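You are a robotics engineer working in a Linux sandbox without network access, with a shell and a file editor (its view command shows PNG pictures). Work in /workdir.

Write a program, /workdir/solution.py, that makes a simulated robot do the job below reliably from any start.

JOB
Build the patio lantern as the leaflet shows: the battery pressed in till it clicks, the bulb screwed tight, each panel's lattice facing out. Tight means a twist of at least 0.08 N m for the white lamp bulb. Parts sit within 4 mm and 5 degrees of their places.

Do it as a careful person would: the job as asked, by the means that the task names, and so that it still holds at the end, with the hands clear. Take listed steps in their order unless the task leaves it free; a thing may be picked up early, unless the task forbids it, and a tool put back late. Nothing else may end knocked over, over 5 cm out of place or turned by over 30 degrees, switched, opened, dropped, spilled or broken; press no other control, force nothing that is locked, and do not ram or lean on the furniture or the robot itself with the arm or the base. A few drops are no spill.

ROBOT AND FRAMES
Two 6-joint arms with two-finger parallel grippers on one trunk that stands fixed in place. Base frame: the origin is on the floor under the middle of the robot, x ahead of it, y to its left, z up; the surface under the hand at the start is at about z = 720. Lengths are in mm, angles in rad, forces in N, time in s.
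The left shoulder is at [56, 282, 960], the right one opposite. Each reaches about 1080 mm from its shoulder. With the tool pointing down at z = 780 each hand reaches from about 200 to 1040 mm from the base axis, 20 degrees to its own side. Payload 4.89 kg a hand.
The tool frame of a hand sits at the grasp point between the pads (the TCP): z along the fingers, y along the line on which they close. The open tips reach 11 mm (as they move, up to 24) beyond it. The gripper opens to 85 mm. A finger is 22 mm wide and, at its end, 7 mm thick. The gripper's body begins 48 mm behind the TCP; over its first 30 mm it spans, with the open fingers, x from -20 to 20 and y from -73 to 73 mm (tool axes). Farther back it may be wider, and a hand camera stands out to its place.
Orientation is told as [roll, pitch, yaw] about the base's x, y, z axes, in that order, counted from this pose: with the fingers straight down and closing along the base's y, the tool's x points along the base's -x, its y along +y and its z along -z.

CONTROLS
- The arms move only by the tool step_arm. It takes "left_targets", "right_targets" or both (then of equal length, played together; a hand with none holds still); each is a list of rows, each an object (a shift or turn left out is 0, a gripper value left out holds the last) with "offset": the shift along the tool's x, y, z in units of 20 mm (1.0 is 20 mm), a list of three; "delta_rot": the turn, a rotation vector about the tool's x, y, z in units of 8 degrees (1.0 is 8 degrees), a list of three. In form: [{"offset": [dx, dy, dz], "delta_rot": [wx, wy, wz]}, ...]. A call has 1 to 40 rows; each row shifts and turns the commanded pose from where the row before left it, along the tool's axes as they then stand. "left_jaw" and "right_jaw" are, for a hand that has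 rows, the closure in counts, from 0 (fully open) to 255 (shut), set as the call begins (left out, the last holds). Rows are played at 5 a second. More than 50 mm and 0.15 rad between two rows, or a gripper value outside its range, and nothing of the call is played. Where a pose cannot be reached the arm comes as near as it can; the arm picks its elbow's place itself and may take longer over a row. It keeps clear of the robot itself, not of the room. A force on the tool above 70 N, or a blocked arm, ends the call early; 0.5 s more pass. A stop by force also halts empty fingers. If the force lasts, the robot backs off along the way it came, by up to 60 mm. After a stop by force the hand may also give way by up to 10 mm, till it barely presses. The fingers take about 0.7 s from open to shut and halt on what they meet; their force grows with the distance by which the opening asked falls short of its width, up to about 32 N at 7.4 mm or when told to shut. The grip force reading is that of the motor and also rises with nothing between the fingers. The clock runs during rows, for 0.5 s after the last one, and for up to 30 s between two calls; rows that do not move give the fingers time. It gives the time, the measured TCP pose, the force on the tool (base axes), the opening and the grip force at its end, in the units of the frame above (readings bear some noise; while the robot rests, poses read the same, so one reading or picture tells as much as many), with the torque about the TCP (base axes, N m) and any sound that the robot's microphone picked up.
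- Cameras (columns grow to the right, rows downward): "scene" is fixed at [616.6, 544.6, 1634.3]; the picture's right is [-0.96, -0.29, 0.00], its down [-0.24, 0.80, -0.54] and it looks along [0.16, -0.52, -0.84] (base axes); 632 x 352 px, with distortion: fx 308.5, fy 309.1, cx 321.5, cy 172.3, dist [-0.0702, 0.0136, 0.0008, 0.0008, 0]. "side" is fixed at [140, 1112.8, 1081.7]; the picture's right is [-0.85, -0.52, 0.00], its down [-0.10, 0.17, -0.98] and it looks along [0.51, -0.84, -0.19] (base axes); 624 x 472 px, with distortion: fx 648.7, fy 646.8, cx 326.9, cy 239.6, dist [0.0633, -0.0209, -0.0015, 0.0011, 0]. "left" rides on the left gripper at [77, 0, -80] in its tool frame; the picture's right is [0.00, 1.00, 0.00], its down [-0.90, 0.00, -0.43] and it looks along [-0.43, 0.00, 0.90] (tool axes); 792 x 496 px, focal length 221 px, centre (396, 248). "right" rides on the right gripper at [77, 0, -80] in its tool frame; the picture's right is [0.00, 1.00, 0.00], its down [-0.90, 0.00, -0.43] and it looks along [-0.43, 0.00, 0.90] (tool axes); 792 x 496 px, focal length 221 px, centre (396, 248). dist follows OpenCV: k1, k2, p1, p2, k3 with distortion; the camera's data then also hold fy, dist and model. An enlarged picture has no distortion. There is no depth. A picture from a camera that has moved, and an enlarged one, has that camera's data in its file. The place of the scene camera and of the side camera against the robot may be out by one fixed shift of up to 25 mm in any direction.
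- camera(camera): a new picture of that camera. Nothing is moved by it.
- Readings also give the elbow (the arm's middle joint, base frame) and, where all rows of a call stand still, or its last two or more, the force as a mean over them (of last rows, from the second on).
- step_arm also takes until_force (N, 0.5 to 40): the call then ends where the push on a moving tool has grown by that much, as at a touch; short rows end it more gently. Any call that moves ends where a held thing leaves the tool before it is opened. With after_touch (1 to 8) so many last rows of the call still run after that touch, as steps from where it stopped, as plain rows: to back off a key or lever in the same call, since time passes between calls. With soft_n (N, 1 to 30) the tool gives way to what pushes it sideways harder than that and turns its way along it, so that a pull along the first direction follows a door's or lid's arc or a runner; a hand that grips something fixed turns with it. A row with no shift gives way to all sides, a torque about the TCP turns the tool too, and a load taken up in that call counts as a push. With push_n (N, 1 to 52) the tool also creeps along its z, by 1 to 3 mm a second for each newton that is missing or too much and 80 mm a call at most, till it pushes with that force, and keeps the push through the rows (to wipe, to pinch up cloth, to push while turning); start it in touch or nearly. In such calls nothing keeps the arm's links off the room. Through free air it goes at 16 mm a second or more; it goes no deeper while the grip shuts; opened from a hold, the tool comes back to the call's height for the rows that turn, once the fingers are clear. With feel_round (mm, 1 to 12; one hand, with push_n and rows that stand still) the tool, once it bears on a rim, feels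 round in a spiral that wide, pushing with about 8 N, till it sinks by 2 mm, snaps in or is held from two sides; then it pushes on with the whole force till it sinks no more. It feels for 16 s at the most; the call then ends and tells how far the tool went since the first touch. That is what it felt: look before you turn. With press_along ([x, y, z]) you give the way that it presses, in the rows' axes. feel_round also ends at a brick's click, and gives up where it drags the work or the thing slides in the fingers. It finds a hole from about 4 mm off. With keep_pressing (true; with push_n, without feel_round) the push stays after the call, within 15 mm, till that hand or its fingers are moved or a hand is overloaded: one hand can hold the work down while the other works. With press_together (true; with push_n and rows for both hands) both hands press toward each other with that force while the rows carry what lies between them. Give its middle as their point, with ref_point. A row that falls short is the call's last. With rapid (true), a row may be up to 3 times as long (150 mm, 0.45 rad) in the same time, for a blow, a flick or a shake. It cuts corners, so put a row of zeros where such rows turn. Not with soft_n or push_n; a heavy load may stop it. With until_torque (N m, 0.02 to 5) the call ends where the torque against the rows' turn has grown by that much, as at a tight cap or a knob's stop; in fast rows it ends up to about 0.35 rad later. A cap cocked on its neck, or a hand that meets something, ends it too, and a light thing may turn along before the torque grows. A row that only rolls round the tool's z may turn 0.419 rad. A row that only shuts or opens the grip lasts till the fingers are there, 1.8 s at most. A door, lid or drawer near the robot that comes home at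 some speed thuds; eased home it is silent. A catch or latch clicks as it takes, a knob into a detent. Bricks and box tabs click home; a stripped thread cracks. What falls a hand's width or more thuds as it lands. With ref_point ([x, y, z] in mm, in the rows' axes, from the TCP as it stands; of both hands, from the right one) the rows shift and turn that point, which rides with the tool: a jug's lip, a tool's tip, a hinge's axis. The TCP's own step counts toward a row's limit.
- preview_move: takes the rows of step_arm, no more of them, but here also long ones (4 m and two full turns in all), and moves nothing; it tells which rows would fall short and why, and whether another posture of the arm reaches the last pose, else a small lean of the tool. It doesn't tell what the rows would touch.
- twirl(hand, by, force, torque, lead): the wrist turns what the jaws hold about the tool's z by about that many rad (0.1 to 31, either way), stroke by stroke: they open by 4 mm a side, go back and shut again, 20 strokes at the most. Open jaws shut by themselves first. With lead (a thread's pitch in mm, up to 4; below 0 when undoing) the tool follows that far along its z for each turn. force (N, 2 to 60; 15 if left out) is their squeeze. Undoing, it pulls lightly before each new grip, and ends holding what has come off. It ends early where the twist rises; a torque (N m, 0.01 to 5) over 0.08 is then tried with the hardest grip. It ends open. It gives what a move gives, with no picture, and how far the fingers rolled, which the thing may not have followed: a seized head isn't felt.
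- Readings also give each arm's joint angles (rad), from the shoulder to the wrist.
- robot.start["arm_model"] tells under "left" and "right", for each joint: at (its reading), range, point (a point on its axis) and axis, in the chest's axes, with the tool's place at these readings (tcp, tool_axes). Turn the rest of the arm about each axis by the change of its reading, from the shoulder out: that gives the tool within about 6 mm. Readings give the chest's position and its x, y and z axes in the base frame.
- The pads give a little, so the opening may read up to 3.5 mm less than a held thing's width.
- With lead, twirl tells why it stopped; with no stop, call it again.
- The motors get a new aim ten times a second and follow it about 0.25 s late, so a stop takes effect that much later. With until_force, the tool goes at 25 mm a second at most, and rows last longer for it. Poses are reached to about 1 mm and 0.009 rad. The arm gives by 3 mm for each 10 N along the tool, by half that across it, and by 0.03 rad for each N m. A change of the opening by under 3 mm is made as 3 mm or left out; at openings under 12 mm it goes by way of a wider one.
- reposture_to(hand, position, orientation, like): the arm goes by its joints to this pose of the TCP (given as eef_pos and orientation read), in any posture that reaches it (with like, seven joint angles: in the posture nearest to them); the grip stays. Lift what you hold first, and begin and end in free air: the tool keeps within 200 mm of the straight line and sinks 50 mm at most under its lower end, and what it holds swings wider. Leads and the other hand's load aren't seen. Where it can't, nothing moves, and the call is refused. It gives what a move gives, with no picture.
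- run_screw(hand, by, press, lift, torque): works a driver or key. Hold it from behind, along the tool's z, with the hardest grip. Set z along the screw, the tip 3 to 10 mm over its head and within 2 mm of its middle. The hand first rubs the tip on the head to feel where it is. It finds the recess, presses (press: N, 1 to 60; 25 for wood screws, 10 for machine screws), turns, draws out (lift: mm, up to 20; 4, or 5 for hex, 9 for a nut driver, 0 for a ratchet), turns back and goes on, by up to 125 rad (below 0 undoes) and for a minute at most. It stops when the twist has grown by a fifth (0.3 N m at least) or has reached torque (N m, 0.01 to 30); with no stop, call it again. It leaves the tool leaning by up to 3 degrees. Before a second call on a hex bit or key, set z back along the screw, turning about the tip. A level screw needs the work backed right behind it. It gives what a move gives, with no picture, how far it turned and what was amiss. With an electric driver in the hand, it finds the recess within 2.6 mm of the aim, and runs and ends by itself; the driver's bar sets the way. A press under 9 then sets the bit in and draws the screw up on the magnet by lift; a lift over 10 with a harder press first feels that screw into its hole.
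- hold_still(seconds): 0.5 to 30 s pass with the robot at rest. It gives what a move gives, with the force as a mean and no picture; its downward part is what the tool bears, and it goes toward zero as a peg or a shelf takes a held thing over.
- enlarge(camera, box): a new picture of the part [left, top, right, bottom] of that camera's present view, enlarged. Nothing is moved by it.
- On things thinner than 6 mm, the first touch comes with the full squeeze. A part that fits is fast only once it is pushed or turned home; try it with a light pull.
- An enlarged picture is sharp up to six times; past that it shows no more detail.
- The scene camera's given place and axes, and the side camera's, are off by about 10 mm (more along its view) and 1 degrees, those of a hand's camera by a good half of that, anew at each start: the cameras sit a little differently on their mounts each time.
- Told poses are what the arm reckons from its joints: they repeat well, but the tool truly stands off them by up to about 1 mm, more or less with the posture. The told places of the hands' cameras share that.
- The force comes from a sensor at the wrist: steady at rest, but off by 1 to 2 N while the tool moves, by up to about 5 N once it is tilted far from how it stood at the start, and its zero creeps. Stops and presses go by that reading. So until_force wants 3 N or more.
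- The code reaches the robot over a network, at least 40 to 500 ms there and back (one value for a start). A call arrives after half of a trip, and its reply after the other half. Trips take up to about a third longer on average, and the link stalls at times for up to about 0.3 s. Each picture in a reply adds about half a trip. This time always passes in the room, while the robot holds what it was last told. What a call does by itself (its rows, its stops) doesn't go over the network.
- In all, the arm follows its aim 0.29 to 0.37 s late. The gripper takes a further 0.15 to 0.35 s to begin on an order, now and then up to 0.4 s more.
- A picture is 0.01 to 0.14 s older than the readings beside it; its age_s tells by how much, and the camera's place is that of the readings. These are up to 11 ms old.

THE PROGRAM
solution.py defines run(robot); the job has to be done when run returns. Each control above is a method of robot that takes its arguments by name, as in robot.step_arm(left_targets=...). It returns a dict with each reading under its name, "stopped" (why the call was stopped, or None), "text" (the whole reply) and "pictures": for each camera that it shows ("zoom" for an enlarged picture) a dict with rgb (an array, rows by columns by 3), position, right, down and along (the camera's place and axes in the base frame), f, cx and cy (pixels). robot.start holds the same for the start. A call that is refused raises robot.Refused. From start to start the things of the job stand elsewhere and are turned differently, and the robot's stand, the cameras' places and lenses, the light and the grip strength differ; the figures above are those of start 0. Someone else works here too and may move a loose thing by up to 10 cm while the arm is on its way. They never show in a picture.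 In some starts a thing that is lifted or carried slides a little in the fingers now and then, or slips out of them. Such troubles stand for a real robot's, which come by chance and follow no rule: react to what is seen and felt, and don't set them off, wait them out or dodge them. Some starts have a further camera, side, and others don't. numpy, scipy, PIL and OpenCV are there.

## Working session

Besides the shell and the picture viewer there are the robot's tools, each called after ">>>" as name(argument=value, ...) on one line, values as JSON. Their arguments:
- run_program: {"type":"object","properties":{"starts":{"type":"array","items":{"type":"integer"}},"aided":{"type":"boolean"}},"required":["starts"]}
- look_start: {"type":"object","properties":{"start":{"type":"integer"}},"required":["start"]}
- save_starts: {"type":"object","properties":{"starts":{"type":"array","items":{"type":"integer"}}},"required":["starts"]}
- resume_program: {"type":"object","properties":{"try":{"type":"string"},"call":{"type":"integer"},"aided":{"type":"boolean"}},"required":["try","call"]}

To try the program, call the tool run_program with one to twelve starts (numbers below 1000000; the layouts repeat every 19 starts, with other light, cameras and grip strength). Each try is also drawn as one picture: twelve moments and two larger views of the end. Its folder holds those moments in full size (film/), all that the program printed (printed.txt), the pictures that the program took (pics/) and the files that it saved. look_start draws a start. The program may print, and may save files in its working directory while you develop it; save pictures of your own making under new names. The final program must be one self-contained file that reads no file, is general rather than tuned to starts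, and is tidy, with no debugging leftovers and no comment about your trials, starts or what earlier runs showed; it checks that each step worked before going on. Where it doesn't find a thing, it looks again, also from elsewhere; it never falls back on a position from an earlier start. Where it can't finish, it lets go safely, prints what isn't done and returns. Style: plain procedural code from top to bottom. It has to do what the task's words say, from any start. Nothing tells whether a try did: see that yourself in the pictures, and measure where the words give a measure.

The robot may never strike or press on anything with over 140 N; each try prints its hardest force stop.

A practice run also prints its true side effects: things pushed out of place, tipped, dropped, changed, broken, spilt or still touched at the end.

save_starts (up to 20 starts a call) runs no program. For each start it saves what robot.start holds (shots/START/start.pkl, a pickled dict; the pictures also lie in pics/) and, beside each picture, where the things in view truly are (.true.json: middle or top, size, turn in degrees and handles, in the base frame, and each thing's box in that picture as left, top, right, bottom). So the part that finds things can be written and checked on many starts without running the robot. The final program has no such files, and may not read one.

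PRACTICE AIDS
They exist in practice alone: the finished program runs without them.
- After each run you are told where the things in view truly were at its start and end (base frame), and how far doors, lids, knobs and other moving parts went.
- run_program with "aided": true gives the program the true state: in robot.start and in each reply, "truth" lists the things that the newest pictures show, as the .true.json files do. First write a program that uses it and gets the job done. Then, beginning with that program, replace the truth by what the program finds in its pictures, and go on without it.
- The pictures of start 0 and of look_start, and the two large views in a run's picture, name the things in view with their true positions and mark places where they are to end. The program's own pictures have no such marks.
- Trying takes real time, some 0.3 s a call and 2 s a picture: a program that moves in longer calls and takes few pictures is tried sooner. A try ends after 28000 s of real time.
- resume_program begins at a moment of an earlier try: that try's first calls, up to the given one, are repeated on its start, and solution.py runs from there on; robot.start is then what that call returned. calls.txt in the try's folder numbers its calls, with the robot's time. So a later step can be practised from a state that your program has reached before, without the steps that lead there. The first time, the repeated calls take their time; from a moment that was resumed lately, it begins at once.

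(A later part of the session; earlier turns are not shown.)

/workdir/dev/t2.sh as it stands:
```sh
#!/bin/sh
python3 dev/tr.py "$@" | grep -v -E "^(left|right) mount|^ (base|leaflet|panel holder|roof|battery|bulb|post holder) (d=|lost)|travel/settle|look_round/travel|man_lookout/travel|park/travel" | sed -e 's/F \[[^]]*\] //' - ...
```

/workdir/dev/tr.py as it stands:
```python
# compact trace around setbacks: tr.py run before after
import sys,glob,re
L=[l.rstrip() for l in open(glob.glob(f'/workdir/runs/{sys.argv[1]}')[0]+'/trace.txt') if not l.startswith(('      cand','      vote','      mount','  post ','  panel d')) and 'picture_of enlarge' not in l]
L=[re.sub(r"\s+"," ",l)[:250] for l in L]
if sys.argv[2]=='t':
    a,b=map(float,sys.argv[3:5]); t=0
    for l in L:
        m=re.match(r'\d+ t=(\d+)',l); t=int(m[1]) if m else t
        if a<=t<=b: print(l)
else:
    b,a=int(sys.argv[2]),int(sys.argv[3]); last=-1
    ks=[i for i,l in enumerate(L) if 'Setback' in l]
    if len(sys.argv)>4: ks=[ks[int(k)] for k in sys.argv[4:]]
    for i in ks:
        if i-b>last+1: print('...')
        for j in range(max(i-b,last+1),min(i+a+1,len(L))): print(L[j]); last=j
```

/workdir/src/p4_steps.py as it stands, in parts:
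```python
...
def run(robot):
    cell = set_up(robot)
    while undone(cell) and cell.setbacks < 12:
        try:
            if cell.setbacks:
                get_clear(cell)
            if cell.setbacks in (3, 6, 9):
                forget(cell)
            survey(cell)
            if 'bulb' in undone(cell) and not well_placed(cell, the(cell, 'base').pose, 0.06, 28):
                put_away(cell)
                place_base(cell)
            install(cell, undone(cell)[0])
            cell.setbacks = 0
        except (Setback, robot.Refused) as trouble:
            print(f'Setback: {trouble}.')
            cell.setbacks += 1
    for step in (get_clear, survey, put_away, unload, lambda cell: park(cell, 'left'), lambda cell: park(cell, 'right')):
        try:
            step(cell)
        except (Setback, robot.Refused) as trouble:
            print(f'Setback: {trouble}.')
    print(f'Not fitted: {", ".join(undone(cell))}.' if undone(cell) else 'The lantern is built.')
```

>>> run_program(starts=[13,14,15,16,17,18,7,0,20,21,22,23], aided=true)

```text
start 13: the program ran to its end; ended at 1305 s after 520 calls; force stops 0; side effects: none; picture: runs/020_start13/film.png
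truly, at the start (base frame, mm): lantern base middle [829.0, -26.0, 743.0], turned -118.0 degrees; grooved post middle [975.0, -198.0, 808.0], turned -117.0 degrees; grooved post middle [947.0, -254.0, 808.0], turned -117.0 degrees; grooved post middle [918.0, -309.0, 808.0], turned -117.0 degrees; grooved post middle [890.0, -364.0, 808.0], turned -117.0 degrees; lattice panel middle [890.0, 353.0, 797.0], turned -12.0 degrees; lattice panel middle [877.0, 295.0, 797.0], turned -12.0 degrees; lattice panel middle [865.0, 236.0, 797.0], turned -12.0 degrees; lattice panel middle [852.0, 177.0, 797.0], turned -12.0 degrees; lantern roof middle [726.0, -271.0, 748.0], turned -97.0 degrees; green battery pack middle [669.0, 293.0, 731.0], turned 101.0 degrees; white lamp bulb middle [643.0, 117.0, 738.0], turned -135.0 degrees; panel holder middle [872.0, 269.0, 734.0], turned -12.0 degrees; post holder middle [933.0, -281.0, 737.0], turned -27.0 degrees
truly, at the end (base frame, mm): lantern base middle [740.0, 18.0, 743.0], turned -129.0 degrees; grooved post middle [659.0, 9.0, 812.0], turned -41.0 degrees; grooved post middle [732.0, 99.0, 812.0], turned -129.0 degrees; grooved post middle [748.0, -64.0, 812.0], turned -127.0 degrees; grooved post middle [822.0, 26.0, 812.0], turned -129.0 degrees; lattice panel middle [785.0, -19.0, 819.0], turned 50.0 degrees; lattice panel middle [778.0, 62.0, 819.0], turned 140.0 degrees; lattice panel middle [703.0, -27.0, 819.0], turned -39.0 degrees; lattice panel middle [696.0, 55.0, 819.0], turned -129.0 degrees; lantern roof middle [740.0, 17.0, 907.0], turned -39.0 degrees; green battery pack middle [715.0, 38.0, 752.0], turned -129.0 degrees; white lamp bulb middle [749.0, 10.0, 793.0], turned 92.0 degrees
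The lantern is built.

start 14: the program ran to its end; ended at 1194 s after 517 calls; force stops 0; side effects: none; picture: runs/020_start14/film.png
truly, at the start (base frame, mm): lantern base middle [696.0, 22.0, 743.0], turned -13.0 degrees; grooved post middle [800.0, -166.0, 808.0], turned -110.0 degrees; grooved post middle [778.0, -224.0, 808.0], turned -110.0 degrees; grooved post middle [757.0, -282.0, 808.0], turned -110.0 degrees; grooved post middle [735.0, -340.0, 808.0], turned -110.0 degrees; lattice panel middle [768.0, 385.0, 797.0], turned -20.0 degrees; lattice panel middle [748.0, 329.0, 797.0], turned -20.0 degrees; lattice panel middle [728.0, 272.0, 797.0], turned -20.0 degrees; lattice panel middle [708.0, 216.0, 797.0], turned -20.0 degrees; lantern roof middle [559.0, -254.0, 748.0], turned 125.0 degrees; green battery pack middle [540.0, 300.0, 731.0], turned 87.0 degrees; white lamp bulb middle [529.0, 416.0, 738.0], turned -81.0 degrees; post holder middle [767.0, -253.0, 737.0], turned -20.0 degrees; panel holder middle [739.0, 304.0, 734.0], turned -20.0 degrees
truly, at the end (base frame, mm): lantern base middle [696.0, 22.0, 743.0], turned -13.0 degrees; grooved post middle [626.0, -22.0, 812.0], turned -103.0 degrees; grooved post middle [652.0, 91.0, 812.0], turned 167.0 degrees; grooved post middle [739.0, -47.0, 812.0], turned 167.0 degrees; grooved post middle [765.0, 66.0, 812.0], turned 167.0 degrees; lattice panel middle [752.0, 9.0, 819.0], turned 77.0 degrees; lattice panel middle [708.0, 78.0, 819.0], turned 167.0 degrees; lattice panel middle [683.0, -35.0, 819.0], turned -13.0 degrees; lattice panel middle [638.0, 35.0, 819.0], turned -103.0 degrees; lantern roof middle [695.0, 21.0, 907.0], turned 77.0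 degrees; green battery pack middle [688.0, -9.0, 752.0], turned 167.0 degrees; white lamp bulb middle [698.0, 34.0, 793.0], turned 25.0 degrees
The lantern is built.

start 15: the program ran to its end; ended at 1114 s after 478 calls; force stops 0; side effects: none; picture: runs/020_start15/film.png
truly, at the start (base frame, mm): lantern base middle [772.0, -74.0, 743.0], turned -172.0 degrees; grooved post middle [850.0, -278.0, 808.0], turned -88.0 degrees; grooved post middle [853.0, -339.0, 808.0], turned -88.0 degrees; grooved post middle [855.0, -401.0, 808.0], turned -88.0 degrees; grooved post middle [858.0, -463.0, 808.0], turned -88.0 degrees; lattice panel middle [893.0, 249.0, 797.0], turned -30.0 degrees; lattice panel middle [863.0, 197.0, 797.0], turned -30.0 degrees; lattice panel middle [833.0, 145.0, 797.0], turned -30.0 degrees; lattice panel middle [804.0, 93.0, 797.0], turned -30.0 degrees; lantern roof middle [632.0, -320.0, 748.0], turned 177.0 degrees; green battery pack middle [576.0, 217.0, 731.0], turned 93.0 degrees; white lamp bulb middle [637.0, -106.0, 738.0], turned -10.0 degrees; panel holder middle [850.0, 175.0, 734.0], turned -30.0 degrees; post holder middle [854.0, -370.0, 737.0], turned 2.0 degrees
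truly, at the end (base frame, mm): lantern base middle [700.0, -74.0, 743.0], turned -177.0 degrees; grooved post middle [639.0, -19.0, 812.0], turned -87.0 degrees; grooved post middle [646.0, -135.0, 812.0], turned 3.0 degrees; grooved post middle [755.0, -13.0, 812.0], turned 3.0 degrees; grooved post middle [761.0, -128.0, 812.0], turned 3.0 degrees; lattice panel middle [758.0, -70.0, 819.0], turned 93.0 degrees; lattice panel middle [704.0, -132.0, 819.0], turned 3.0 degrees; lattice panel middle [696.0, -17.0, 819.0], turned -177.0 degrees; lattice panel middle [642.0, -77.0, 819.0], turned -86.0 degrees; lantern roof middle [701.0, -74.0, 907.0], turned -177.0 degrees; green battery pack middle [698.0, -42.0, 752.0], turned -177.0 degrees; white lamp bulb middle [701.0, -86.0, 793.0], turned 101.0 degrees
The lantern is built.

start 16: the program ran to its end; ended at 1639 s after 828 calls; force stops 0; side effects: none; picture: runs/020_start16/film.png
truly, at the start (base frame, mm): lantern base middle [804.0, -84.0, 743.0], turned -87.0 degrees; grooved post middle [971.0, -249.0, 808.0], turned -109.0 degrees; grooved post middle [950.0, -308.0, 808.0], turned -109.0 degrees; grooved post middle [930.0, -366.0, 808.0], turned -109.0 degrees; grooved post middle [910.0, -425.0, 808.0], turned -109.0 degrees; lattice panel middle [823.0, 275.0, 797.0], turned 19.0 degrees; lattice panel middle [843.0, 219.0, 797.0], turned 19.0 degrees; lattice panel middle [863.0, 162.0, 797.0], turned 19.0 degrees; lattice panel middle [883.0, 105.0, 797.0], turned 19.0 degrees; lantern roof middle [739.0, -356.0, 748.0], turned 93.0 degrees; green battery pack middle [701.0, 144.0, 731.0], turned 107.0 degrees; white lamp bulb middle [602.0, 16.0, 738.0],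 turned 154.0 degrees; panel holder middle [851.0, 194.0, 734.0], turned 19.0 degrees; post holder middle [940.0, -337.0, 737.0], turned -19.0 degrees
truly, at the end (base frame, mm): lantern base middle [711.0, -46.0, 743.0], turned -82.0 degrees; grooved post middle [646.0, 4.0, 812.0], turned -83.0 degrees; grooved post middle [661.0, -111.0, 812.0], turned -172.0 degrees; grooved post middle [761.0, 19.0, 812.0], turned -172.0 degrees; grooved post middle [776.0, -96.0, 812.0], turned -172.0 degrees; lattice panel middle [768.0, -38.0, 819.0], turned 98.0 degrees; lattice panel middle [718.0, -104.0, 819.0], turned -172.0 degrees; lattice panel middle [667.0, 420.0, 790.0], turned 7.0 degrees; lattice panel middle [883.0, 105.0, 797.0], turned 20.0 degrees; lantern roof middle [739.0, -356.0, 748.0], turned 93.0 degrees; green battery pack middle [679.0, -50.0, 752.0], turned 97.0 degrees; white lamp bulb middle [723.0, -45.0, 793.0], turned 39.0 degrees
Not fitted: panel, panel, panel, roof.

start 17: the program ran to its end; ended at 981 s after 465 calls; force stops 0; side effects: none; picture: runs/020_start17/film.png
truly, at the start (base frame, mm): lantern base middle [845.0, -20.0, 743.0], turned -6.0 degrees; grooved post middle [891.0, -185.0, 808.0], turned -70.0 degrees; grooved post middle [913.0, -243.0, 808.0], turned -70.0 degrees; grooved post middle [934.0, -301.0, 808.0], turned -70.0 degrees; grooved post middle [956.0, -360.0, 808.0], turned -70.0 degrees; lattice panel middle [878.0, 394.0, 797.0], turned -15.0 degrees; lattice panel middle [863.0, 336.0, 797.0], turned -15.0 degrees; lattice panel middle [847.0, 278.0, 797.0], turned -15.0 degrees; lattice panel middle [831.0, 221.0, 797.0], turned -15.0 degrees; lantern roof middle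 [704.0, -333.0, 748.0], turned 24.0 degrees; green battery pack middle [623.0, 161.0, 731.0], turned 1.0 degrees; white lamp bulb middle [631.0, 57.0, 738.0], turned 129.0 degrees; post holder middle [923.0, -272.0, 737.0], turned 20.0 degrees
truly, at the end (base frame, mm): lantern base middle [757.0, 8.0, 743.0], turned -7.0 degrees; grooved post middle [692.0, -42.0, 812.0], turned -97.0 degrees; grooved post middle [706.0, 73.0, 812.0], turned -7.0 degrees; grooved post middle [807.0, -57.0, 812.0], turned -7.0 degrees; grooved post middle [821.0, 58.0, 812.0], turned -97.0 degrees; lattice panel middle [813.0, 1.0, 819.0], turned 83.0 degrees; lattice panel middle [764.0, 66.0, 819.0], turned 173.0 degrees; lattice panel middle [750.0, -50.0, 819.0], turned -7.0 degrees; lattice panel middle [699.0, 16.0, 819.0], turned -97.0 degrees; lantern roof middle [757.0, 7.0, 907.0], turned -7.0 degrees; green battery pack middle [752.0, -23.0, 752.0], turned 173.0 degrees; white lamp bulb middle [758.0, 20.0, 793.0], turned 84.0 degrees
The lantern is built.

start 18: the program ran to its end; ended at 2470 s after 1050 calls; force stops 0; side effects: lantern panel2 on the floor; picture: runs/020_start18/film.png
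truly, at the start (base frame, mm): lantern base middle [790.0, 2.0, 743.0], turned -155.0 degrees; grooved post middle [852.0, -229.0, 808.0], turned -64.0 degrees; grooved post middle [879.0, -284.0, 808.0], turned -64.0 degrees; grooved post middle [906.0, -340.0, 808.0], turned -64.0 degrees; grooved post middle [933.0, -396.0, 808.0], turned -64.0 degrees; lattice panel middle [834.0, 370.0, 797.0], turned 11.0 degrees; lattice panel middle [846.0, 311.0, 797.0], turned 11.0 degrees; lattice panel middle [857.0, 252.0, 797.0], turned 11.0 degrees; lattice panel middle [868.0, 193.0, 797.0], turned 11.0 degrees; lantern roof middle [683.0, -308.0, 748.0], turned -109.0 degrees; green battery pack middle [621.0, 231.0, 731.0], turned 156.0 degrees; white lamp bulb middle [622.0, 18.0, 738.0], turned -150.0 degrees; panel holder middle [851.0, 286.0, 734.0], turned 11.0 degrees; post holder middle [893.0, -312.0, 737.0], turned 26.0 degrees
truly, at the end (base frame, mm): lantern base middle [790.0, 2.0, 743.0], turned -156.0 degrees; grooved post middle [714.0, 31.0, 812.0], turned -66.0 degrees; grooved post middle [761.0, -74.0, 812.0], turned 26.0 degrees; grooved post middle [820.0, 79.0, 812.0], turned 24.0 degrees; grooved post middle [867.0, -27.0, 812.0], turned 24.0 degrees; lattice panel middle [844.0, 25.0, 819.0], turned -66.0 degrees; lattice panel middle [815.0, -50.0, 819.0], turned 24.0 degrees; lattice panel middle [535.0, 482.0, 2.0], turned -155.0 degrees; lattice panel middle [767.0, 55.0, 819.0], turned -156.0 degrees; lantern roof middle [683.0, -308.0, 748.0], turned -109.0 degrees; green battery pack middle [777.0, 32.0, 752.0], turned -156.0 degrees; white lamp bulb middle [795.0, -9.0, 793.0], turned -5.0 degrees
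Not fitted: panel, roof.

start 7: the program ran to its end; ended at 1213 s after 525 calls; force stops 0; side effects: none; picture: runs/020_start7/film.png
truly, at the start (base frame, mm): lantern base middle [799.0, 32.0, 743.0], turned 75.0 degrees; grooved post middle [793.0, -128.0, 808.0], turned -89.0 degrees; grooved post middle [795.0, -190.0, 808.0], turned -89.0 degrees; grooved post middle [796.0, -252.0, 808.0], turned -89.0 degrees; grooved post middle [798.0, -314.0, 808.0], turned -89.0 degrees; lattice panel middle [727.0, 389.0, 797.0], turned 15.0 degrees; lattice panel middle [743.0, 331.0, 797.0], turned 15.0 degrees; lattice panel middle [758.0, 273.0, 797.0], turned 15.0 degrees; lattice panel middle [774.0, 215.0, 797.0], turned 15.0 degrees; lantern roof middle [636.0, -300.0, 748.0], turned -103.0 degrees; green battery pack middle [579.0, 300.0, 731.0], turned -33.0 degrees; white lamp bulb middle [582.0, 420.0, 738.0], turned 61.0 degrees; post holder middle [796.0, -221.0, 737.0], turned 1.0 degrees; panel holder middle [749.0, 306.0, 734.0], turned 15.0 degrees
truly, at the end (base frame, mm): lantern base middle [757.0, 46.0, 743.0], turned 92.0 degrees; grooved post middle [697.0, 102.0, 812.0], turned -89.0 degrees; grooved post middle [696.0, -130.0, 730.0], turned 142.0 degrees; grooved post middle [813.0, 105.0, 812.0], turned -178.0 degrees; grooved post middle [816.0, -10.0, 812.0], turned 2.0 degrees; lattice panel middle [815.0, 47.0, 819.0], turned 91.0 degrees; lattice panel middle [759.0, -12.0, 819.0], turned 1.0 degrees; lattice panel middle [756.0, 103.0, 819.0], turned -178.0 degrees; lattice panel middle [621.0, 36.0, 738.0], turned -88.0 degrees; lantern roof middle [757.0, 45.0, 907.0], turned -88.0 degrees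; green battery pack middle [789.0, 46.0, 752.0], turned -89.0 degrees; white lamp bulb middle [745.0, 45.0, 793.0], turned 61.0 degrees
The lantern is built.

start 0: the program ran to its end; ended at 792 s after 301 calls; force stops 0; side effects: lantern lamp on the floor; picture: runs/020_start0/film.png
truly, at the start (base frame, mm): lantern base middle [859.0, 39.0, 743.0], turned -154.0 degrees; grooved post middle [924.0, -146.0, 808.0], turned -98.0 degrees; grooved post middle [915.0, -208.0, 808.0], turned -98.0 degrees; grooved post middle [906.0, -269.0, 808.0], turned -98.0 degrees; grooved post middle [897.0, -330.0, 808.0], turned -98.0 degrees; lattice panel middle [929.0, 429.0, 797.0], turned -21.0 degrees; lattice panel middle [908.0, 373.0, 797.0], turned -21.0 degrees; lattice panel middle [886.0, 316.0, 797.0], turned -21.0 degrees; lattice panel middle [865.0, 260.0, 797.0], turned -21.0 degrees; lantern roof middle [689.0, -293.0, 748.0], turned 5.0 degrees; green battery pack middle [652.0, 397.0, 731.0], turned 61.0 degrees; white lamp bulb middle [627.0, 47.0, 738.0], turned -59.0 degrees; post holder middle [910.0, -238.0, 737.0], turned -8.0 degrees; panel holder middle [898.0, 348.0, 734.0], turned -21.0 degrees
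truly, at the end (base frame, mm): lantern base middle [773.0, 87.0, 743.0], turned -149.0 degrees; grooved post middle [924.0, -146.0, 808.0], turned -98.0 degrees; grooved post middle [915.0, -208.0, 808.0], turned -98.0 degrees; grooved post middle [906.0, -269.0, 808.0], turned -98.0 degrees; grooved post middle [897.0, -330.0, 808.0], turned -98.0 degrees; lattice panel middle [929.0, 429.0, 797.0], turned -21.0 degrees; lattice panel middle [908.0, 373.0, 797.0], turned -21.0 degrees; lattice panel middle [886.0, 316.0, 797.0], turned -21.0 degrees; lattice panel middle [865.0, 260.0, 797.0], turned -21.0 degrees; lantern roof middle [689.0, -293.0, 748.0], turned 5.0 degrees; green battery pack middle [652.0, 397.0, 731.0], turned 61.0 degrees; white lamp bulb middle [606.0, -4.0, 17.0], turned -64.0 degrees
Not fitted: battery, bulb, post, post, post, post, panel, panel, panel, panel, roof.

start 20: the program ran to its end; ended at 1322 s after 489 calls; force stops 0; side effects: lantern post0 on the floor; picture: runs/020_start20/film.png
truly, at the start (base frame, mm): lantern base middle [711.0, 26.0, 743.0], turned 26.0 degrees; grooved post middle [888.0, -105.0, 808.0], turned -85.0 degrees; grooved post middle [894.0, -166.0, 808.0], turned -85.0 degrees; grooved post middle [899.0, -228.0, 808.0], turned -85.0 degrees; grooved post middle [905.0, -290.0, 808.0], turned -85.0 degrees; lattice panel middle [912.0, 309.0, 797.0], turned 0.0 degrees; lattice panel middle [912.0, 249.0, 797.0], turned 0.0 degrees; lattice panel middle [911.0, 189.0, 797.0], turned 0.0 degrees; lattice panel middle [911.0, 129.0, 797.0], turned 0.0 degrees; lantern roof middle [707.0, -349.0, 748.0], turned 106.0 degrees; green battery pack middle [661.0, 282.0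, 731.0], turned -152.0 degrees; white lamp bulb middle [767.0, 482.0, 738.0], turned 110.0 degrees; post holder middle [897.0, -197.0, 737.0], turned 5.0 degrees; panel holder middle [911.0, 223.0, 734.0], turned 0.0 degrees
truly, at the end (base frame, mm): lantern base middle [711.0, 26.0, 743.0], turned 25.0 degrees; grooved post middle [416.0, -42.0, 10.0], turned 47.0 degrees; grooved post middle [683.0, -51.0, 812.0], turned -155.0 degrees; grooved post middle [738.0, 103.0, 812.0], turned 25.0 degrees; grooved post middle [788.0, -2.0, 812.0], turned 25.0 degrees; lattice panel middle [912.0, 309.0, 797.0], turned 0.0 degrees; lattice panel middle [912.0, 249.0, 797.0], turned 0.0 degrees; lattice panel middle [911.0, 189.0, 797.0], turned 0.0 degrees; lattice panel middle [911.0, 129.0, 797.0], turned 0.0 degrees; lantern roof middle [707.0, -349.0, 748.0], turned 106.0 degrees; green battery pack middle [724.0, -3.0, 752.0], turned 25.0 degrees; white lamp bulb middle [706.0, 37.0, 793.0], turned -95.0 degrees
Not fitted: post, panel, panel, panel, panel, roof.

start 21: the program ran to its end; ended at 2999 s after 883 calls; force stops 0; side effects: none; picture: runs/020_start21/film.png
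truly, at the start (base frame, mm): lantern base middle [770.0, 17.0, 743.0], turned -91.0 degrees; grooved post middle [926.0, -168.0, 808.0], turned -83.0 degrees; grooved post middle [934.0, -230.0, 808.0], turned -83.0 degrees; grooved post middle [942.0, -291.0, 808.0], turned -83.0 degrees; grooved post middle [950.0, -353.0, 808.0], turned -83.0 degrees; lattice panel middle [908.0, 364.0, 797.0], turned -21.0 degrees; lattice panel middle [886.0, 308.0, 797.0], turned -21.0 degrees; lattice panel middle [864.0, 252.0, 797.0], turned -21.0 degrees; lattice panel middle [842.0, 196.0, 797.0], turned -21.0 degrees; lantern roof middle [742.0, -308.0, 748.0], turned -60.0 degrees; green battery pack middle [626.0, -42.0, 731.0], turned -123.0 degrees; white lamp bulb middle [928.0, 35.0, 738.0], turned -106.0 degrees
truly, at the end (base frame, mm): lantern base middle [757.0, 33.0, 743.0], turned -93.0 degrees; grooved post middle [696.0, -22.0, 812.0], turned -92.0 degrees; grooved post middle [703.0, 93.0, 812.0], turned -93.0 degrees; grooved post middle [812.0, -28.0, 812.0], turned -93.0 degrees; grooved post middle [819.0, 87.0, 812.0], turned -93.0 degrees; lattice panel middle [815.0, 29.0, 820.0], turned 86.0 degrees; lattice panel middle [761.0, 90.0, 819.0], turned 177.0 degrees; lattice panel middle [754.0, -25.0, 819.0], turned -3.0 degrees; lattice panel middle [699.0, 35.0, 819.0], turned -93.0 degrees; lantern roof middle [758.0, 33.0, 907.0], turned -93.0 degrees; green battery pack middle [725.0, 34.0, 752.0], turned -94.0 degrees; white lamp bulb middle [769.0, 32.0, 793.0], turned -140.0 degrees
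Not fitted: roof.

start 22: the program ran to its end; ended at 1470 s after 544 calls; force stops 0; side effects: none; picture: runs/020_start22/film.png
truly, at the start (base frame, mm): lantern base middle [754.0, 47.0, 743.0], turned 86.0 degrees; grooved post middle [857.0, -158.0, 808.0], turned -81.0 degrees; grooved post middle [867.0, -220.0, 808.0], turned -81.0 degrees; grooved post middle [876.0, -281.0, 808.0], turned -81.0 degrees; grooved post middle [885.0, -342.0, 808.0], turned -81.0 degrees; lattice panel middle [880.0, 432.0, 797.0], turned -4.0 degrees; lattice panel middle [876.0, 372.0, 797.0], turned -4.0 degrees; lattice panel middle [872.0, 312.0, 797.0], turned -4.0 degrees; lattice panel middle [868.0, 252.0, 797.0], turned -4.0 degrees; lantern roof middle [675.0, -254.0, 748.0], turned -112.0 degrees; green battery pack middle [705.0, 482.0, 731.0], turned -21.0 degrees; white lamp bulb middle [745.0, 398.0, 738.0], turned -50.0 degrees; post holder middle [871.0, -250.0, 737.0], turned 9.0 degrees
truly, at the end (base frame, mm): lantern base middle [753.0, 34.0, 743.0], turned 89.0 degrees; grooved post middle [694.0, -23.0, 812.0], turned -91.0 degrees; grooved post middle [696.0, 94.0, 812.0], turned 179.0 degrees; grooved post middle [810.0, -25.0, 812.0], turned 0.0 degrees; grooved post middle [812.0, 91.0, 812.0], turned -1.0 degrees; lattice panel middle [811.0, 33.0, 819.0], turned 89.0 degrees; lattice panel middle [754.0, 92.0, 819.0], turned 179.0 degrees; lattice panel middle [751.0, -25.0, 819.0], turned -1.0 degrees; lattice panel middle [695.0, 36.0, 819.0], turned -91.0 degrees; lantern roof middle [753.0, 34.0, 907.0], turned -91.0 degrees; green battery pack middle [785.0, 33.0, 752.0], turned 89.0 degrees; white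 lamp bulb middle [741.0, 34.0, 793.0], turned 81.0 degrees
The lantern is built.

start 23: the program ran to its end; ended at 2933 s after 1278 calls; force stops 0; side effects: none; picture: runs/020_start23/film.png
truly, at the start (base frame, mm): lantern base middle [738.0, -57.0, 743.0], turned -50.0 degrees; grooved post middle [854.0, -225.0, 808.0], turned -96.0 degrees; grooved post middle [847.0, -286.0, 808.0], turned -96.0 degrees; grooved post middle [840.0, -348.0, 808.0], turned -96.0 degrees; grooved post middle [833.0, -410.0, 808.0], turned -96.0 degrees; lattice panel middle [764.0, 353.0, 797.0], turned -22.0 degrees; lattice panel middle [741.0, 297.0, 797.0], turned -22.0 degrees; lattice panel middle [719.0, 242.0, 797.0], turned -22.0 degrees; lattice panel middle [696.0, 186.0, 797.0], turned -22.0 degrees; lantern roof middle [666.0, -390.0, 748.0], turned -28.0 degrees; green battery pack middle [561.0, 281.0, 731.0], turned -29.0 degrees; white lamp bulb middle [683.0, 104.0, 738.0], turned 72.0 degrees; post holder middle [843.0, -317.0, 737.0], turned -6.0 degrees; panel holder middle [731.0, 273.0, 734.0], turned -22.0 degrees
truly, at the end (base frame, mm): lantern base middle [711.0, -31.0, 743.0], turned -49.0 degrees; grooved post middle [629.0, -24.0, 812.0], turned -49.0 degrees; grooved post middle [705.0, -112.0, 812.0], turned -140.0 degrees; grooved post middle [717.0, 52.0, 812.0], turned -139.0 degrees; grooved post middle [842.0, -105.0, 746.0], turned -146.0 degrees; lattice panel middle [764.0, -7.0, 829.0], turned 132.0 degrees; lattice panel middle [769.0, -6.0, 831.0], turned 132.0 degrees; lattice panel middle [750.0, -74.0, 819.0], turned 41.0 degrees; lattice panel middle [673.0, 14.0, 819.0], turned -139.0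 degrees; lantern roof middle [666.0, -390.0, 748.0], turned -28.0 degrees; green battery pack middle [687.0, -52.0, 752.0], turned -50.0 degrees; white lamp bulb middle [720.0, -23.0, 793.0], turned -127.0 degrees
Not fitted: panel, roof.
```

```bash
cd /workdir; for s in 7 16 18 21 23 0 20; do echo "== $s"; awk '/^[0-9]+ /{n=$1} /^>>>|look_round [a-z]/{print n": "$0}' runs/020_start$s/trace.txt | sed 's/>>> //; s/Setback: //; s/  */ /g' | cut -c1-130 | awk '{k=$0; sub(/^[0-9]+: /,"",k)} k!=p{print} {p=k}' | head -${N:-22}; done
```

```text
== 7
313: DROP panel 0.6
315: the panel slipped out of the fingers.
326: look_round panel None [723.5 43. 785.4] [-9.4 -0.1 -3.5] d=[1.5 0. 1. ] yaw=-174.1 tilt=110.6/111 cpu 5
412: DROP panel 1
414: the panel slipped out of the fingers.
427: look_round panel None [724.3 102.3 747.7] [ 0.3 -10. -0.4] d=[ 27.2 -13.1 -84.1] yaw=91.4 tilt=92.3/4 cpu 5
427: the panel cannot be got hold of.
438: look_round roof None [ 637.1 -300.9 719.4] [ 0. 0. 10.] d=[ 1.1 -0.8 -0.6] yaw=-0.3 tilt=0.2/0 cpu 7
457: look_round panel None [753.6 -19.1 751.2] [-0.3 -0.2 10. ] d=[-7.4 -3.3 1.6] yaw=0.7 tilt=1.9/3 cpu 6
525: The lantern is built.
== 16
290: DROP panel 50
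292: the panel slipped out of the fingers.
303: look_round panel None [796.9 270.1 819.7] [-8.7 -3.2 -3.8] d=[ 1.4 -0. 0.6] yaw=-89.9 tilt=112.0/112 cpu 5
357: DROP panel 60
359: the panel slipped out of the fingers.
372: look_round panel None [871.2 232.3 816.9] [ 8.9 3. -3.4] d=[ 1.1 -0.9 1.1] yaw=89.5 tilt=110.0/110 cpu 5
422: the panel does not sit right.
434: look_round panel None [ 729. -102. 748.] [-0. -0.4 10. ] d=[11. -0.6 -1.6] yaw=-7.4 tilt=2.2/180 cpu 5
463: the panel does not sit right.
476: look_round roof None [ 738.9 -355.7 719.6] [ 0. -0. 10.] d=[-0.1 0.3 -0.4] yaw=-0.5 tilt=0.2/0 cpu 8
495: look_round panel None [ 724.1 -104.4 756.1] [-0.2 -0. 10. ] d=[ 3.9 -0.5 -0.4] yaw=-92.7 tilt=1.0/179 cpu 6
521: the panel does not sit right.
531: DROP panel 30
533: the panel slipped out of the fingers.
546: look_round panel None [863. 166.3 728.7] [ 0.3 -0.8 10. ] d=[ 1.1 -0.5 0.9] yaw=-0.4 tilt=5.1/5 cpu 6
587: the panel does not go in.
828: Not fitted: panel, panel, panel, roof.
== 18
164: the bulb does not go in.
314: DROP panel 0.5
316: the panel slipped out of the fingers.
327: look_round panel None [697.4 153.4 724.5] [-4.2 9.1 -0.2] d=[-0.9 -2.6 1.3] yaw=-179.0 tilt=91.0/90 cpu 6
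441: the fingers met something on the way to the panel.
452: look_round panel None [858.6 264.4 728.2] [-0.4 0.2 10. ] d=[0.6 5. 0.6] yaw=0.5 tilt=2.8/7 cpu 6
455: the panel is not where it was.
468: look_round panel None [857.9 256.8 730.1] [-0.4 0.8 10. ] d=[0.3 1.2 2.3] yaw=0.4 tilt=4.9/7 cpu 5
477: DROP panel 0.3
479: the panel slipped out of the fingers.
488: look_round roof None [ 681.4 -309.8 719.7] [ 0.1 0.1 10. ] d=[-1.5 -1.7 -0.3] yaw=0.6 tilt=0.5/0 cpu 7
506: look_round panel lost [838.4 195.6 720.2] [-0. -0.1 10. ] d=[-33.7 5. -7.3] yaw=-48.7 tilt=0.5/7 cpu 6
530: the panel cannot be seen anywhere.
590: look_round panel lost [838.4 195.6 720.2] [-0. -0.1 10. ] d=[ 71.3 140. -29.3] yaw=120.3 tilt=0.5/0 cpu 5
614: the panel cannot be seen anywhere.
623: look_round panel lost [838.4 195.6 720.2] [-0. -0.1 10. ] d=[ 71.3 140. -29.3] yaw=120.3 tilt=0.5/0 cpu 6
647: the panel cannot be seen anywhere.
656: look_round panel lost [838.4 195.6 720.2] [-0. -0.1 10. ] d=[ 71.3 140. -29.3] yaw=120.3 tilt=0.5/0 cpu 6
680: the panel cannot be seen anywhere.
689: look_round roof None [ 681.3 -309.9 719.8] [ 0.1 0.1 10. ] d=[-1.6 -1.7 -0.2] yaw=0.6 tilt=0.5/0 cpu 6
708: look_round panel lost [838.4 195.6 720.2] [-0. -0.1 10. ] d=[ 71.3 140. -29.3] yaw=120.3 tilt=0.5/0 cpu 5
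735: the panel cannot be seen anywhere.
== 21
104: DROP battery 1
106: the battery slipped out of the fingers.
116: look_round battery None [726.5 47.3 761.4] [-9.5 -3.3 -0. ] d=[1.5 0.4 0.4] yaw=1.0 tilt=90.1/90 cpu 4
197: DROP bulb 100
199: the bulb slipped out of the fingers.
211: look_round bulb None [610.3 444.4 738. ] [9.6 2.7 0.5] d=[-0.1 -1.5 2.7] yaw=-1.1 tilt=87.3/89 cpu 4
286: DROP post 50
288: the post slipped out of the fingers.
300: look_round post None [ 951.8 -353.1 729.9] [-0.1 -0. 10. ] d=[ 1.8 -0.2 -0.1] yaw=-2.7 tilt=0.7/0 cpu 5
333: DROP post 0.4
335: the post slipped out of the fingers.
346: look_round post None [ 872.3 -186.8 719.4] [-0.1 -0. 10. ] d=[ 1.8 0.2 -0.6] yaw=-0.2 tilt=0.4/0 cpu 4
380: DROP post 80
382: the post slipped out of the fingers.
393: look_round post None [ 942.8 -231.6 730.3] [-0.6 -0. 10. ] d=[ 5.3 -0.7 0.2] yaw=-2.1 tilt=3.3/0 cpu 5
543: DROP roof 1
545: the roof slipped out of the fingers.
554: look_round roof lost [757. 31.6 720.6] [ 0.1 0. 10. ] d=[ -0.8 -1.4 -158.4] yaw=0.3 tilt=0.4/0 cpu 8
580: the roof cannot be seen anywhere.
589: look_round roof lost [757. 31.6 720.6] [ 0.1 0. 10. ] d=[ -0.8 -1.4 -158.4] yaw=0.3 tilt=0.4/0 cpu 9
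616: the roof cannot be seen anywhere.
646: the base cannot be seen anywhere.
== 23
63: DROP bulb 0.5
65: the bulb slipped out of the fingers.
75: look_round bulb None [600.4 239.7 739.8] [ 2.6 9.6 -0.2] d=[1.2 1.4 2.1] yaw=170.6 tilt=91.0/93 cpu 4
101: DROP battery 0.5
103: the battery slipped out of the fingers.
113: look_round battery None [583.9 363.6 731.7] [-5.5 -8.3 -0.1] d=[1. 0.6 0.6] yaw=0.5 tilt=90.4/90 cpu 4
261: DROP post 100
263: the post slipped out of the fingers.
274: look_round post None [ 840.9 -411. 729.9] [-0.5 0. 10. ] d=[ 4.1 -0.7 -0.2] yaw=3.6 tilt=2.8/0 cpu 5
277: the post is not where it was.
289: look_round post None [ 833.5 -410.1 730.3] [-0. -0. 10.] d=[ 0.2 -0.1 0.3] yaw=0.1 tilt=0.2/0 cpu 5
348: DROP post 60
350: the post slipped out of the fingers.
362: look_round post None [ 846.5 -284. 730.1] [ 0. -0.2 10. ] d=[-0.2 0.6 0.1] yaw=4.4 tilt=1.0/0 cpu 5
394: DROP post 60
396: the post slipped out of the fingers.
408: look_round post None [ 854. -224.2 730. ] [-0. -0. 10.] d=[ 0.8 -0.5 0. ] yaw=1.3 tilt=0.3/0 cpu 5
458: the panel does not sit right.
471: look_round panel None [732.7 30.5 751.9] [-7.6 -6.5 -0.8] d=[-77.1 -20.4 -78.4] yaw=177.3 tilt=94.4/0 cpu 6
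471: the panel cannot be got hold of.
478: look_round roof None [ 666.5 -389.6 720. ] [-0. -0. 10.] d=[ 0.5 0.3 -0. ] yaw=0.2 tilt=0.1/0 cpu 7
496: look_round panel None [756.3 -1.3 756.1] [ 0.1 0.4 10. ] d=[-0.1 -4.3 0.5] yaw=-0.7 tilt=2.6/0 cpu 6
== 0
62: DROP bulb 50
64: the bulb slipped out of the fingers.
75: look_round bulb lost [595.6 25.5 738. ] [ 8.3 5.5 -0. ] d=[ 20.5 50. 721. ] yaw=7.5 tilt=90.0/92 cpu 5
96: the base is not where it was.
108: the battery is not where it was.
118: look_round roof None [ 688.8 -294.1 719. ] [ 0. 0.1 10. ] d=[-0.1 -0.9 -1. ] yaw=-0.3 tilt=0.4/0 cpu 6
128: look_round bulb lost [650.7 408.2 720. ] [ 0. -0. 10.] d=[ 44.7 412.2 740. ] yaw=-68.4 tilt=0.0/92 cpu 5
149: look_round battery lost [634.8 406.6 731. ] [ 8.7 -4.9 0. ] d=[-1.5 0.8 -0. ] yaw=-0.0 tilt=90.0/90 cpu 4
177: the battery is not where it was.
189: look_round battery lost [920.9 673. 750. ] [6.5 7.6 0. ] d=[280.7 289.6 19. ] yaw=78.1 tilt=90.0/90 cpu 4
202: the battery could not be stood up.
211: look_round roof None [ 688.9 -294. 719.1] [ 0. 0.1 10. ] d=[-0. -0.9 -0.9] yaw=-0.3 tilt=0.3/0 cpu 7
220: look_round bulb lost [664.1 419.7 738. ] [-4.9 -8.7 0. ] d=[ 40.1 391.3 721. ] yaw=-145.1 tilt=90.0/92 cpu 5
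235: look_round battery None [1265.2 627.2 726.1] [-7.2 0.6 6.9] d=[600.2 231.4 7.5] yaw=-156.1 tilt=46.5/90 cpu 2
235: the battery could not be stood up.
243: look_round roof None [ 689. -294.3 719.2] [ 0. 0.1 10. ] d=[ 0.1 -1.1 -0.8] yaw=-0.4 tilt=0.4/0 cpu 7
251: look_round bulb lost [664.9 420.9 738. ] [-4.8 -8.7 0. ] d=[ 41. 392.5 721. ] yaw=-145.0 tilt=90.0/92 cpu 5
281: the bulb cannot be seen anywhere.
290: look_round bulb lost [664.9 420.9 738. ] [-4.8 -8.7 0. ] d=[ 41. 392.5 721. ] yaw=-145.0 tilt=90.0/92 cpu 5
300: look_round battery None [1253.6 490.7 737.7] [ 7.1 -1.3 -7. ] d=[614.4 91.3 -5.8] yaw=18.5 tilt=134.1/90 cpu 2
300: the battery could not be stood up.
301: Not fitted: battery, bulb, post, post, post, post, panel, panel, panel, panel, roof.
== 20
65: DROP battery 100
67: the battery slipped out of the fingers.
78: look_round battery None [653.8 274.4 756.2] [ -0.1 0.1 -10. ] d=[-0.3 -0.5 0.2] yaw=51.3 tilt=179.6/180 cpu 4
180: DROP bulb 50
182: the bulb slipped out of the fingers.
197: look_round bulb None [758.9 437.5 739.4] [ 9.7 2.6 -0.2] d=[-0.4 0.1 1.6] yaw=167.0 tilt=91.3/93 cpu 5
278: DROP post 60
280: the post slipped out of the fingers.
292: look_round post None [ 904.6 -289.6 729.7] [-0. -0. 10.] d=[-0.5 0.3 -0.3] yaw=-1.4 tilt=0.1/0 cpu 5
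326: DROP post 45
328: the post slipped out of the fingers.
341: look_round post None [ 899.5 -228.4 729.6] [-0. -0. 10.] d=[-0.5 0.5 -0.4] yaw=-1.8 tilt=0.0/0 cpu 5
398: DROP post 1
400: the post slipped out of the fingers.
410: look_round post lost [633.7 53.9 720.1] [-0. 0. 10.] d=[-104.6 -48.7 -13.9] yaw=0.4 tilt=0.4/0 cpu 5
416: the post could not be stood up.
426: look_round roof None [ 705.9 -348.1 719.5] [ 0. -0. 10.] d=[-1.1 0.9 -0.5] yaw=-0.6 tilt=0.2/0 cpu 7
439: look_round post None [1263. -193.9 730.7] [ 0.6 -10. -0.5] d=[ 379.7 -167.6 -81.5] yaw=-2.8 tilt=93.1/0 cpu 3
439: the post could not be stood up.
451: look_round roof None [ 706.2 -348.3 719.6] [ 0. 0. 10.] d=[-0.8 0.8 -0.4] yaw=-0.6 tilt=0.1/0 cpu 7
463: look_round post None [1259.2 -352.9 730. ] [-1.1 -9.9 1. ] d=[ 362.7 -326. -70.3] yaw=-5.3 tilt=84.3/0 cpu 3
463: the post could not be stood up.
```

```bash
cd /workdir && W=200 dev/t2.sh 020_start16 t 0 1 >/dev/null 2>&1; awk '/^[0-9]+ /{n=$1} n>=398&&n<=423' runs/020_start16/trace.txt | sed -e 's/stopped in row/STOP/; s/  */ /g' | cut -c1-190
```

```text
398 t=959 l pick_up/reach_for/travel 4 {'left_jaw': 170} [844. 222. 935.2] F [-0.4 -0.5 -0.7] o 28.8 
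399 t=961 l pick_up/reach_for/travel 3 {'until_force': 15} [843.8 221.7 911.5] F [-0.5 -0.3 -0.2] o 28.8 
400 look_at/close_up/picture_of enlarge {'camera': 'left', 'box': [148, 149, 507, 374]}
 fit [400] panel holder 0.78 d=[ 1.2 -0.6 0.6] yaw=-0.6 tilt=0.0/0
 fit [400] panel 0.97 d=[0.4 0.3 0.7] yaw=-1.7 tilt=6.8/173
401 t=963 l reach_for/go/glide 3 [836.7 240. 895.3] F [-0.2 -0.7 -0.1] o 28.8 
402 t=965 l install/pick_up/glide 8 {'until_force': 8} [838.7 236.3 860.3] F [-0.3 -0.6 -0.3] o 28.8 
403 t=967 l close_on/close_on/set_jaws 2 {'left_jaw': 255} [838.7 236.2 860.2] F [-0.1 -0.8 0.1] o 4.5 
404 t=969 l pick_up/go/glide 7 [842.5 222. 911.3] F [ 0.4 -1.2 -0.5] o 4.5 HELD panel d=[0.5 0.2 0.5] tilt=180/0 
405 t=973 r travel/park/travel 17 [ 469.2 -539.5 1079.5] F [1.4 0.7 0.5] o 42.0 
406 t=975 l insert/carry/travel 4 [ 842.1 221.6 1043.5] F [-0.4 -0.4 -0.8] o 4.5 HELD panel d=[ 0.9 -0.5 0.7] tilt=180/0 
407 t=983 l insert/carry/travel 37 [ 719.7 -105.1 1041.8] F [ 0.2 -0.1 -0.3] o 4.5 HELD panel d=[ 0.4 -0.3 1. ] tilt=180/0 
408 t=984 l travel/settle/glide 2 [ 719.2 -104. 1044.3] F [ 0. -1.3 -0.8] o 4.5 HELD panel d=[ 0.8 -0.9 0.5] tilt=179/1 
409 t=986 r insert/post_watcher/travel 8 [ 492.5 -307.2 1129.6] F [1.6 1.3 0.4] o 42.0 
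410 look_with_both/close_up/picture_of enlarge {'camera': 'left', 'box': [130, 154, 615, 458]}
411 look_with_both/close_up/picture_of enlarge {'camera': 'right', 'box': [233, 71, 554, 272]}
 fit [410, 411] panel 0.97 d=[ 0.4 -1. 0.2] yaw=53.2 tilt=0.5/179
 fit [410, 411] base 0.94 d=[ 0.5 -0.2 0.1] yaw=-0.6 tilt=0.1/0
 vote 410 13 0
 vote 411 13 1.0
412 t=989 l insert/line_up/glide 5 {'until_force': 5} [ 717.7 -103.5 1028.9] F [-0.1 -0.5 0.3] o 4.5 HELD panel d=[-0.6 -1. 1. ] tilt=180/0 
413 look_with_both/close_up/picture_of enlarge {'camera': 'left', 'box': [125, 153, 609, 456]}
414 look_with_both/close_up/picture_of enlarge {'camera': 'right', 'box': [238, 70, 548, 264]}
 fit [413, 414] panel 0.98 d=[ 0.7 -0.9 0.9] yaw=-86.4 tilt=0.2/180
 fit [413, 414] base 0.93 d=[ 0.6 -0.3 0. ] yaw=-0.6 tilt=0.1/0
 vote 413 13 0
 vote 414 13 1.0
415 t=990 l insert/line_up/glide 2 {'until_force': 5} [ 717.5 -102.6 1028.6] F [-0.6 -0.9 0.2] o 4.5 HELD panel d=[-0.1 -0.2 0.6] tilt=179/0 
416 t=993 l insert/lower_in/glide 9 {'until_force': 4} [ 717. -103.4 1010.6] F [ 0. -0.8 -0.6] o 4.5 HELD panel d=[-0.5 -1. 0.5] tilt=179/0 
417 t=999 l insert/lower_in/glide 27 {'until_force': 8} [ 715.9 -104.7 882.9] F [ 1.2 -0.1 4.5] o 4.5 HELD panel d=[-1. -1.3 0.8] tilt=180/0 
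418 t=1001 l install/let_go/set_jaws 2 {'left_jaw': 176} [ 715.8 -104.8 883. ] F [-0.1 -0.9 0.2] o 26.0 
419 t=1003 l let_go/go/glide 6 [ 713.4 -105.5 928.5] F [-0.6 -0.8 -0.2] o 26.0 
420 t=1004 l go/settle/glide 2 [ 716.6 -104.4 927.8] F [ 0. -1. -0.5] o 26.0 
421 look_with_both/close_up/picture_of enlarge {'camera': 'left', 'box': [93, 129, 509, 389]}
422 look_with_both/close_up/picture_of enlarge {'camera': 'right', 'box': [279, 70, 507, 213]}
 fit [421, 422] panel 0.63 d=[ 1.3 -0.3 14.6] yaw=36.1 tilt=0.2/180
 fit [421, 422] base 0.97 d=[ 0.5 -0.5 0.2] yaw=-0.4 tilt=0.1/0
 vote 421 13 0
 vote 422 13 1.0
>>> Setback: the panel does not sit right.
423 t=1006 l get_clear 2 [ 716.4 -104.6 963.8] F [ 0. -0.8 0. ] o 26.0 
left mount [-9.9 1.5 6.2] [0.26, -0.3, 0.26]
right mount [2.3 2.5 6.7] [0.34, 0.04, 0.72]
 base d=[ 0.5 -0.5 0.2] yaw=-0.4 tilt=0.1/0
 leaflet d=[-5.4 -0.7 0.1] yaw=0.0 tilt=30.0/0
 panel holder d=[ 1.2 -0.6 0.6] yaw=-0.6 tilt=0.0/0
 post holder d=[-1.2 -0.5 -0.4] yaw=-0.3 tilt=0.0/0
 roof d=[-0.5 -1.3 0. ] yaw=-0.5 tilt=0.0/0
 battery d=[ 0.8 -0.8 -0.3] yaw=0.6 tilt=0.1/0
 bulb d=[ 0.5 0. -0.3] yaw=-0.0 tilt=0.1/0
 post d=[ 0.5 -0.7 -0.2] yaw=0.6 tilt=0.1/0
 post d=[ 0.7 -0.7 -0.3] yaw=0.6 tilt=0.1/0
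 post d=[ 0.4 -0.4 -0.4] yaw=0.6 tilt=0.1/0
 post d=[ 0.7 -0.4 -0.4] yaw=-0.4 tilt=0.1/0
 panel d=[ 0.7 -0.7 1. ] yaw=-0.6 tilt=3.0/4
 panel d=[ 0.7 -1.2 1. ] yaw=-0.6 tilt=3.0/4
 panel lost
 panel d=[1.1 0.1 0.1] yaw=0.6 tilt=0.1/0
```

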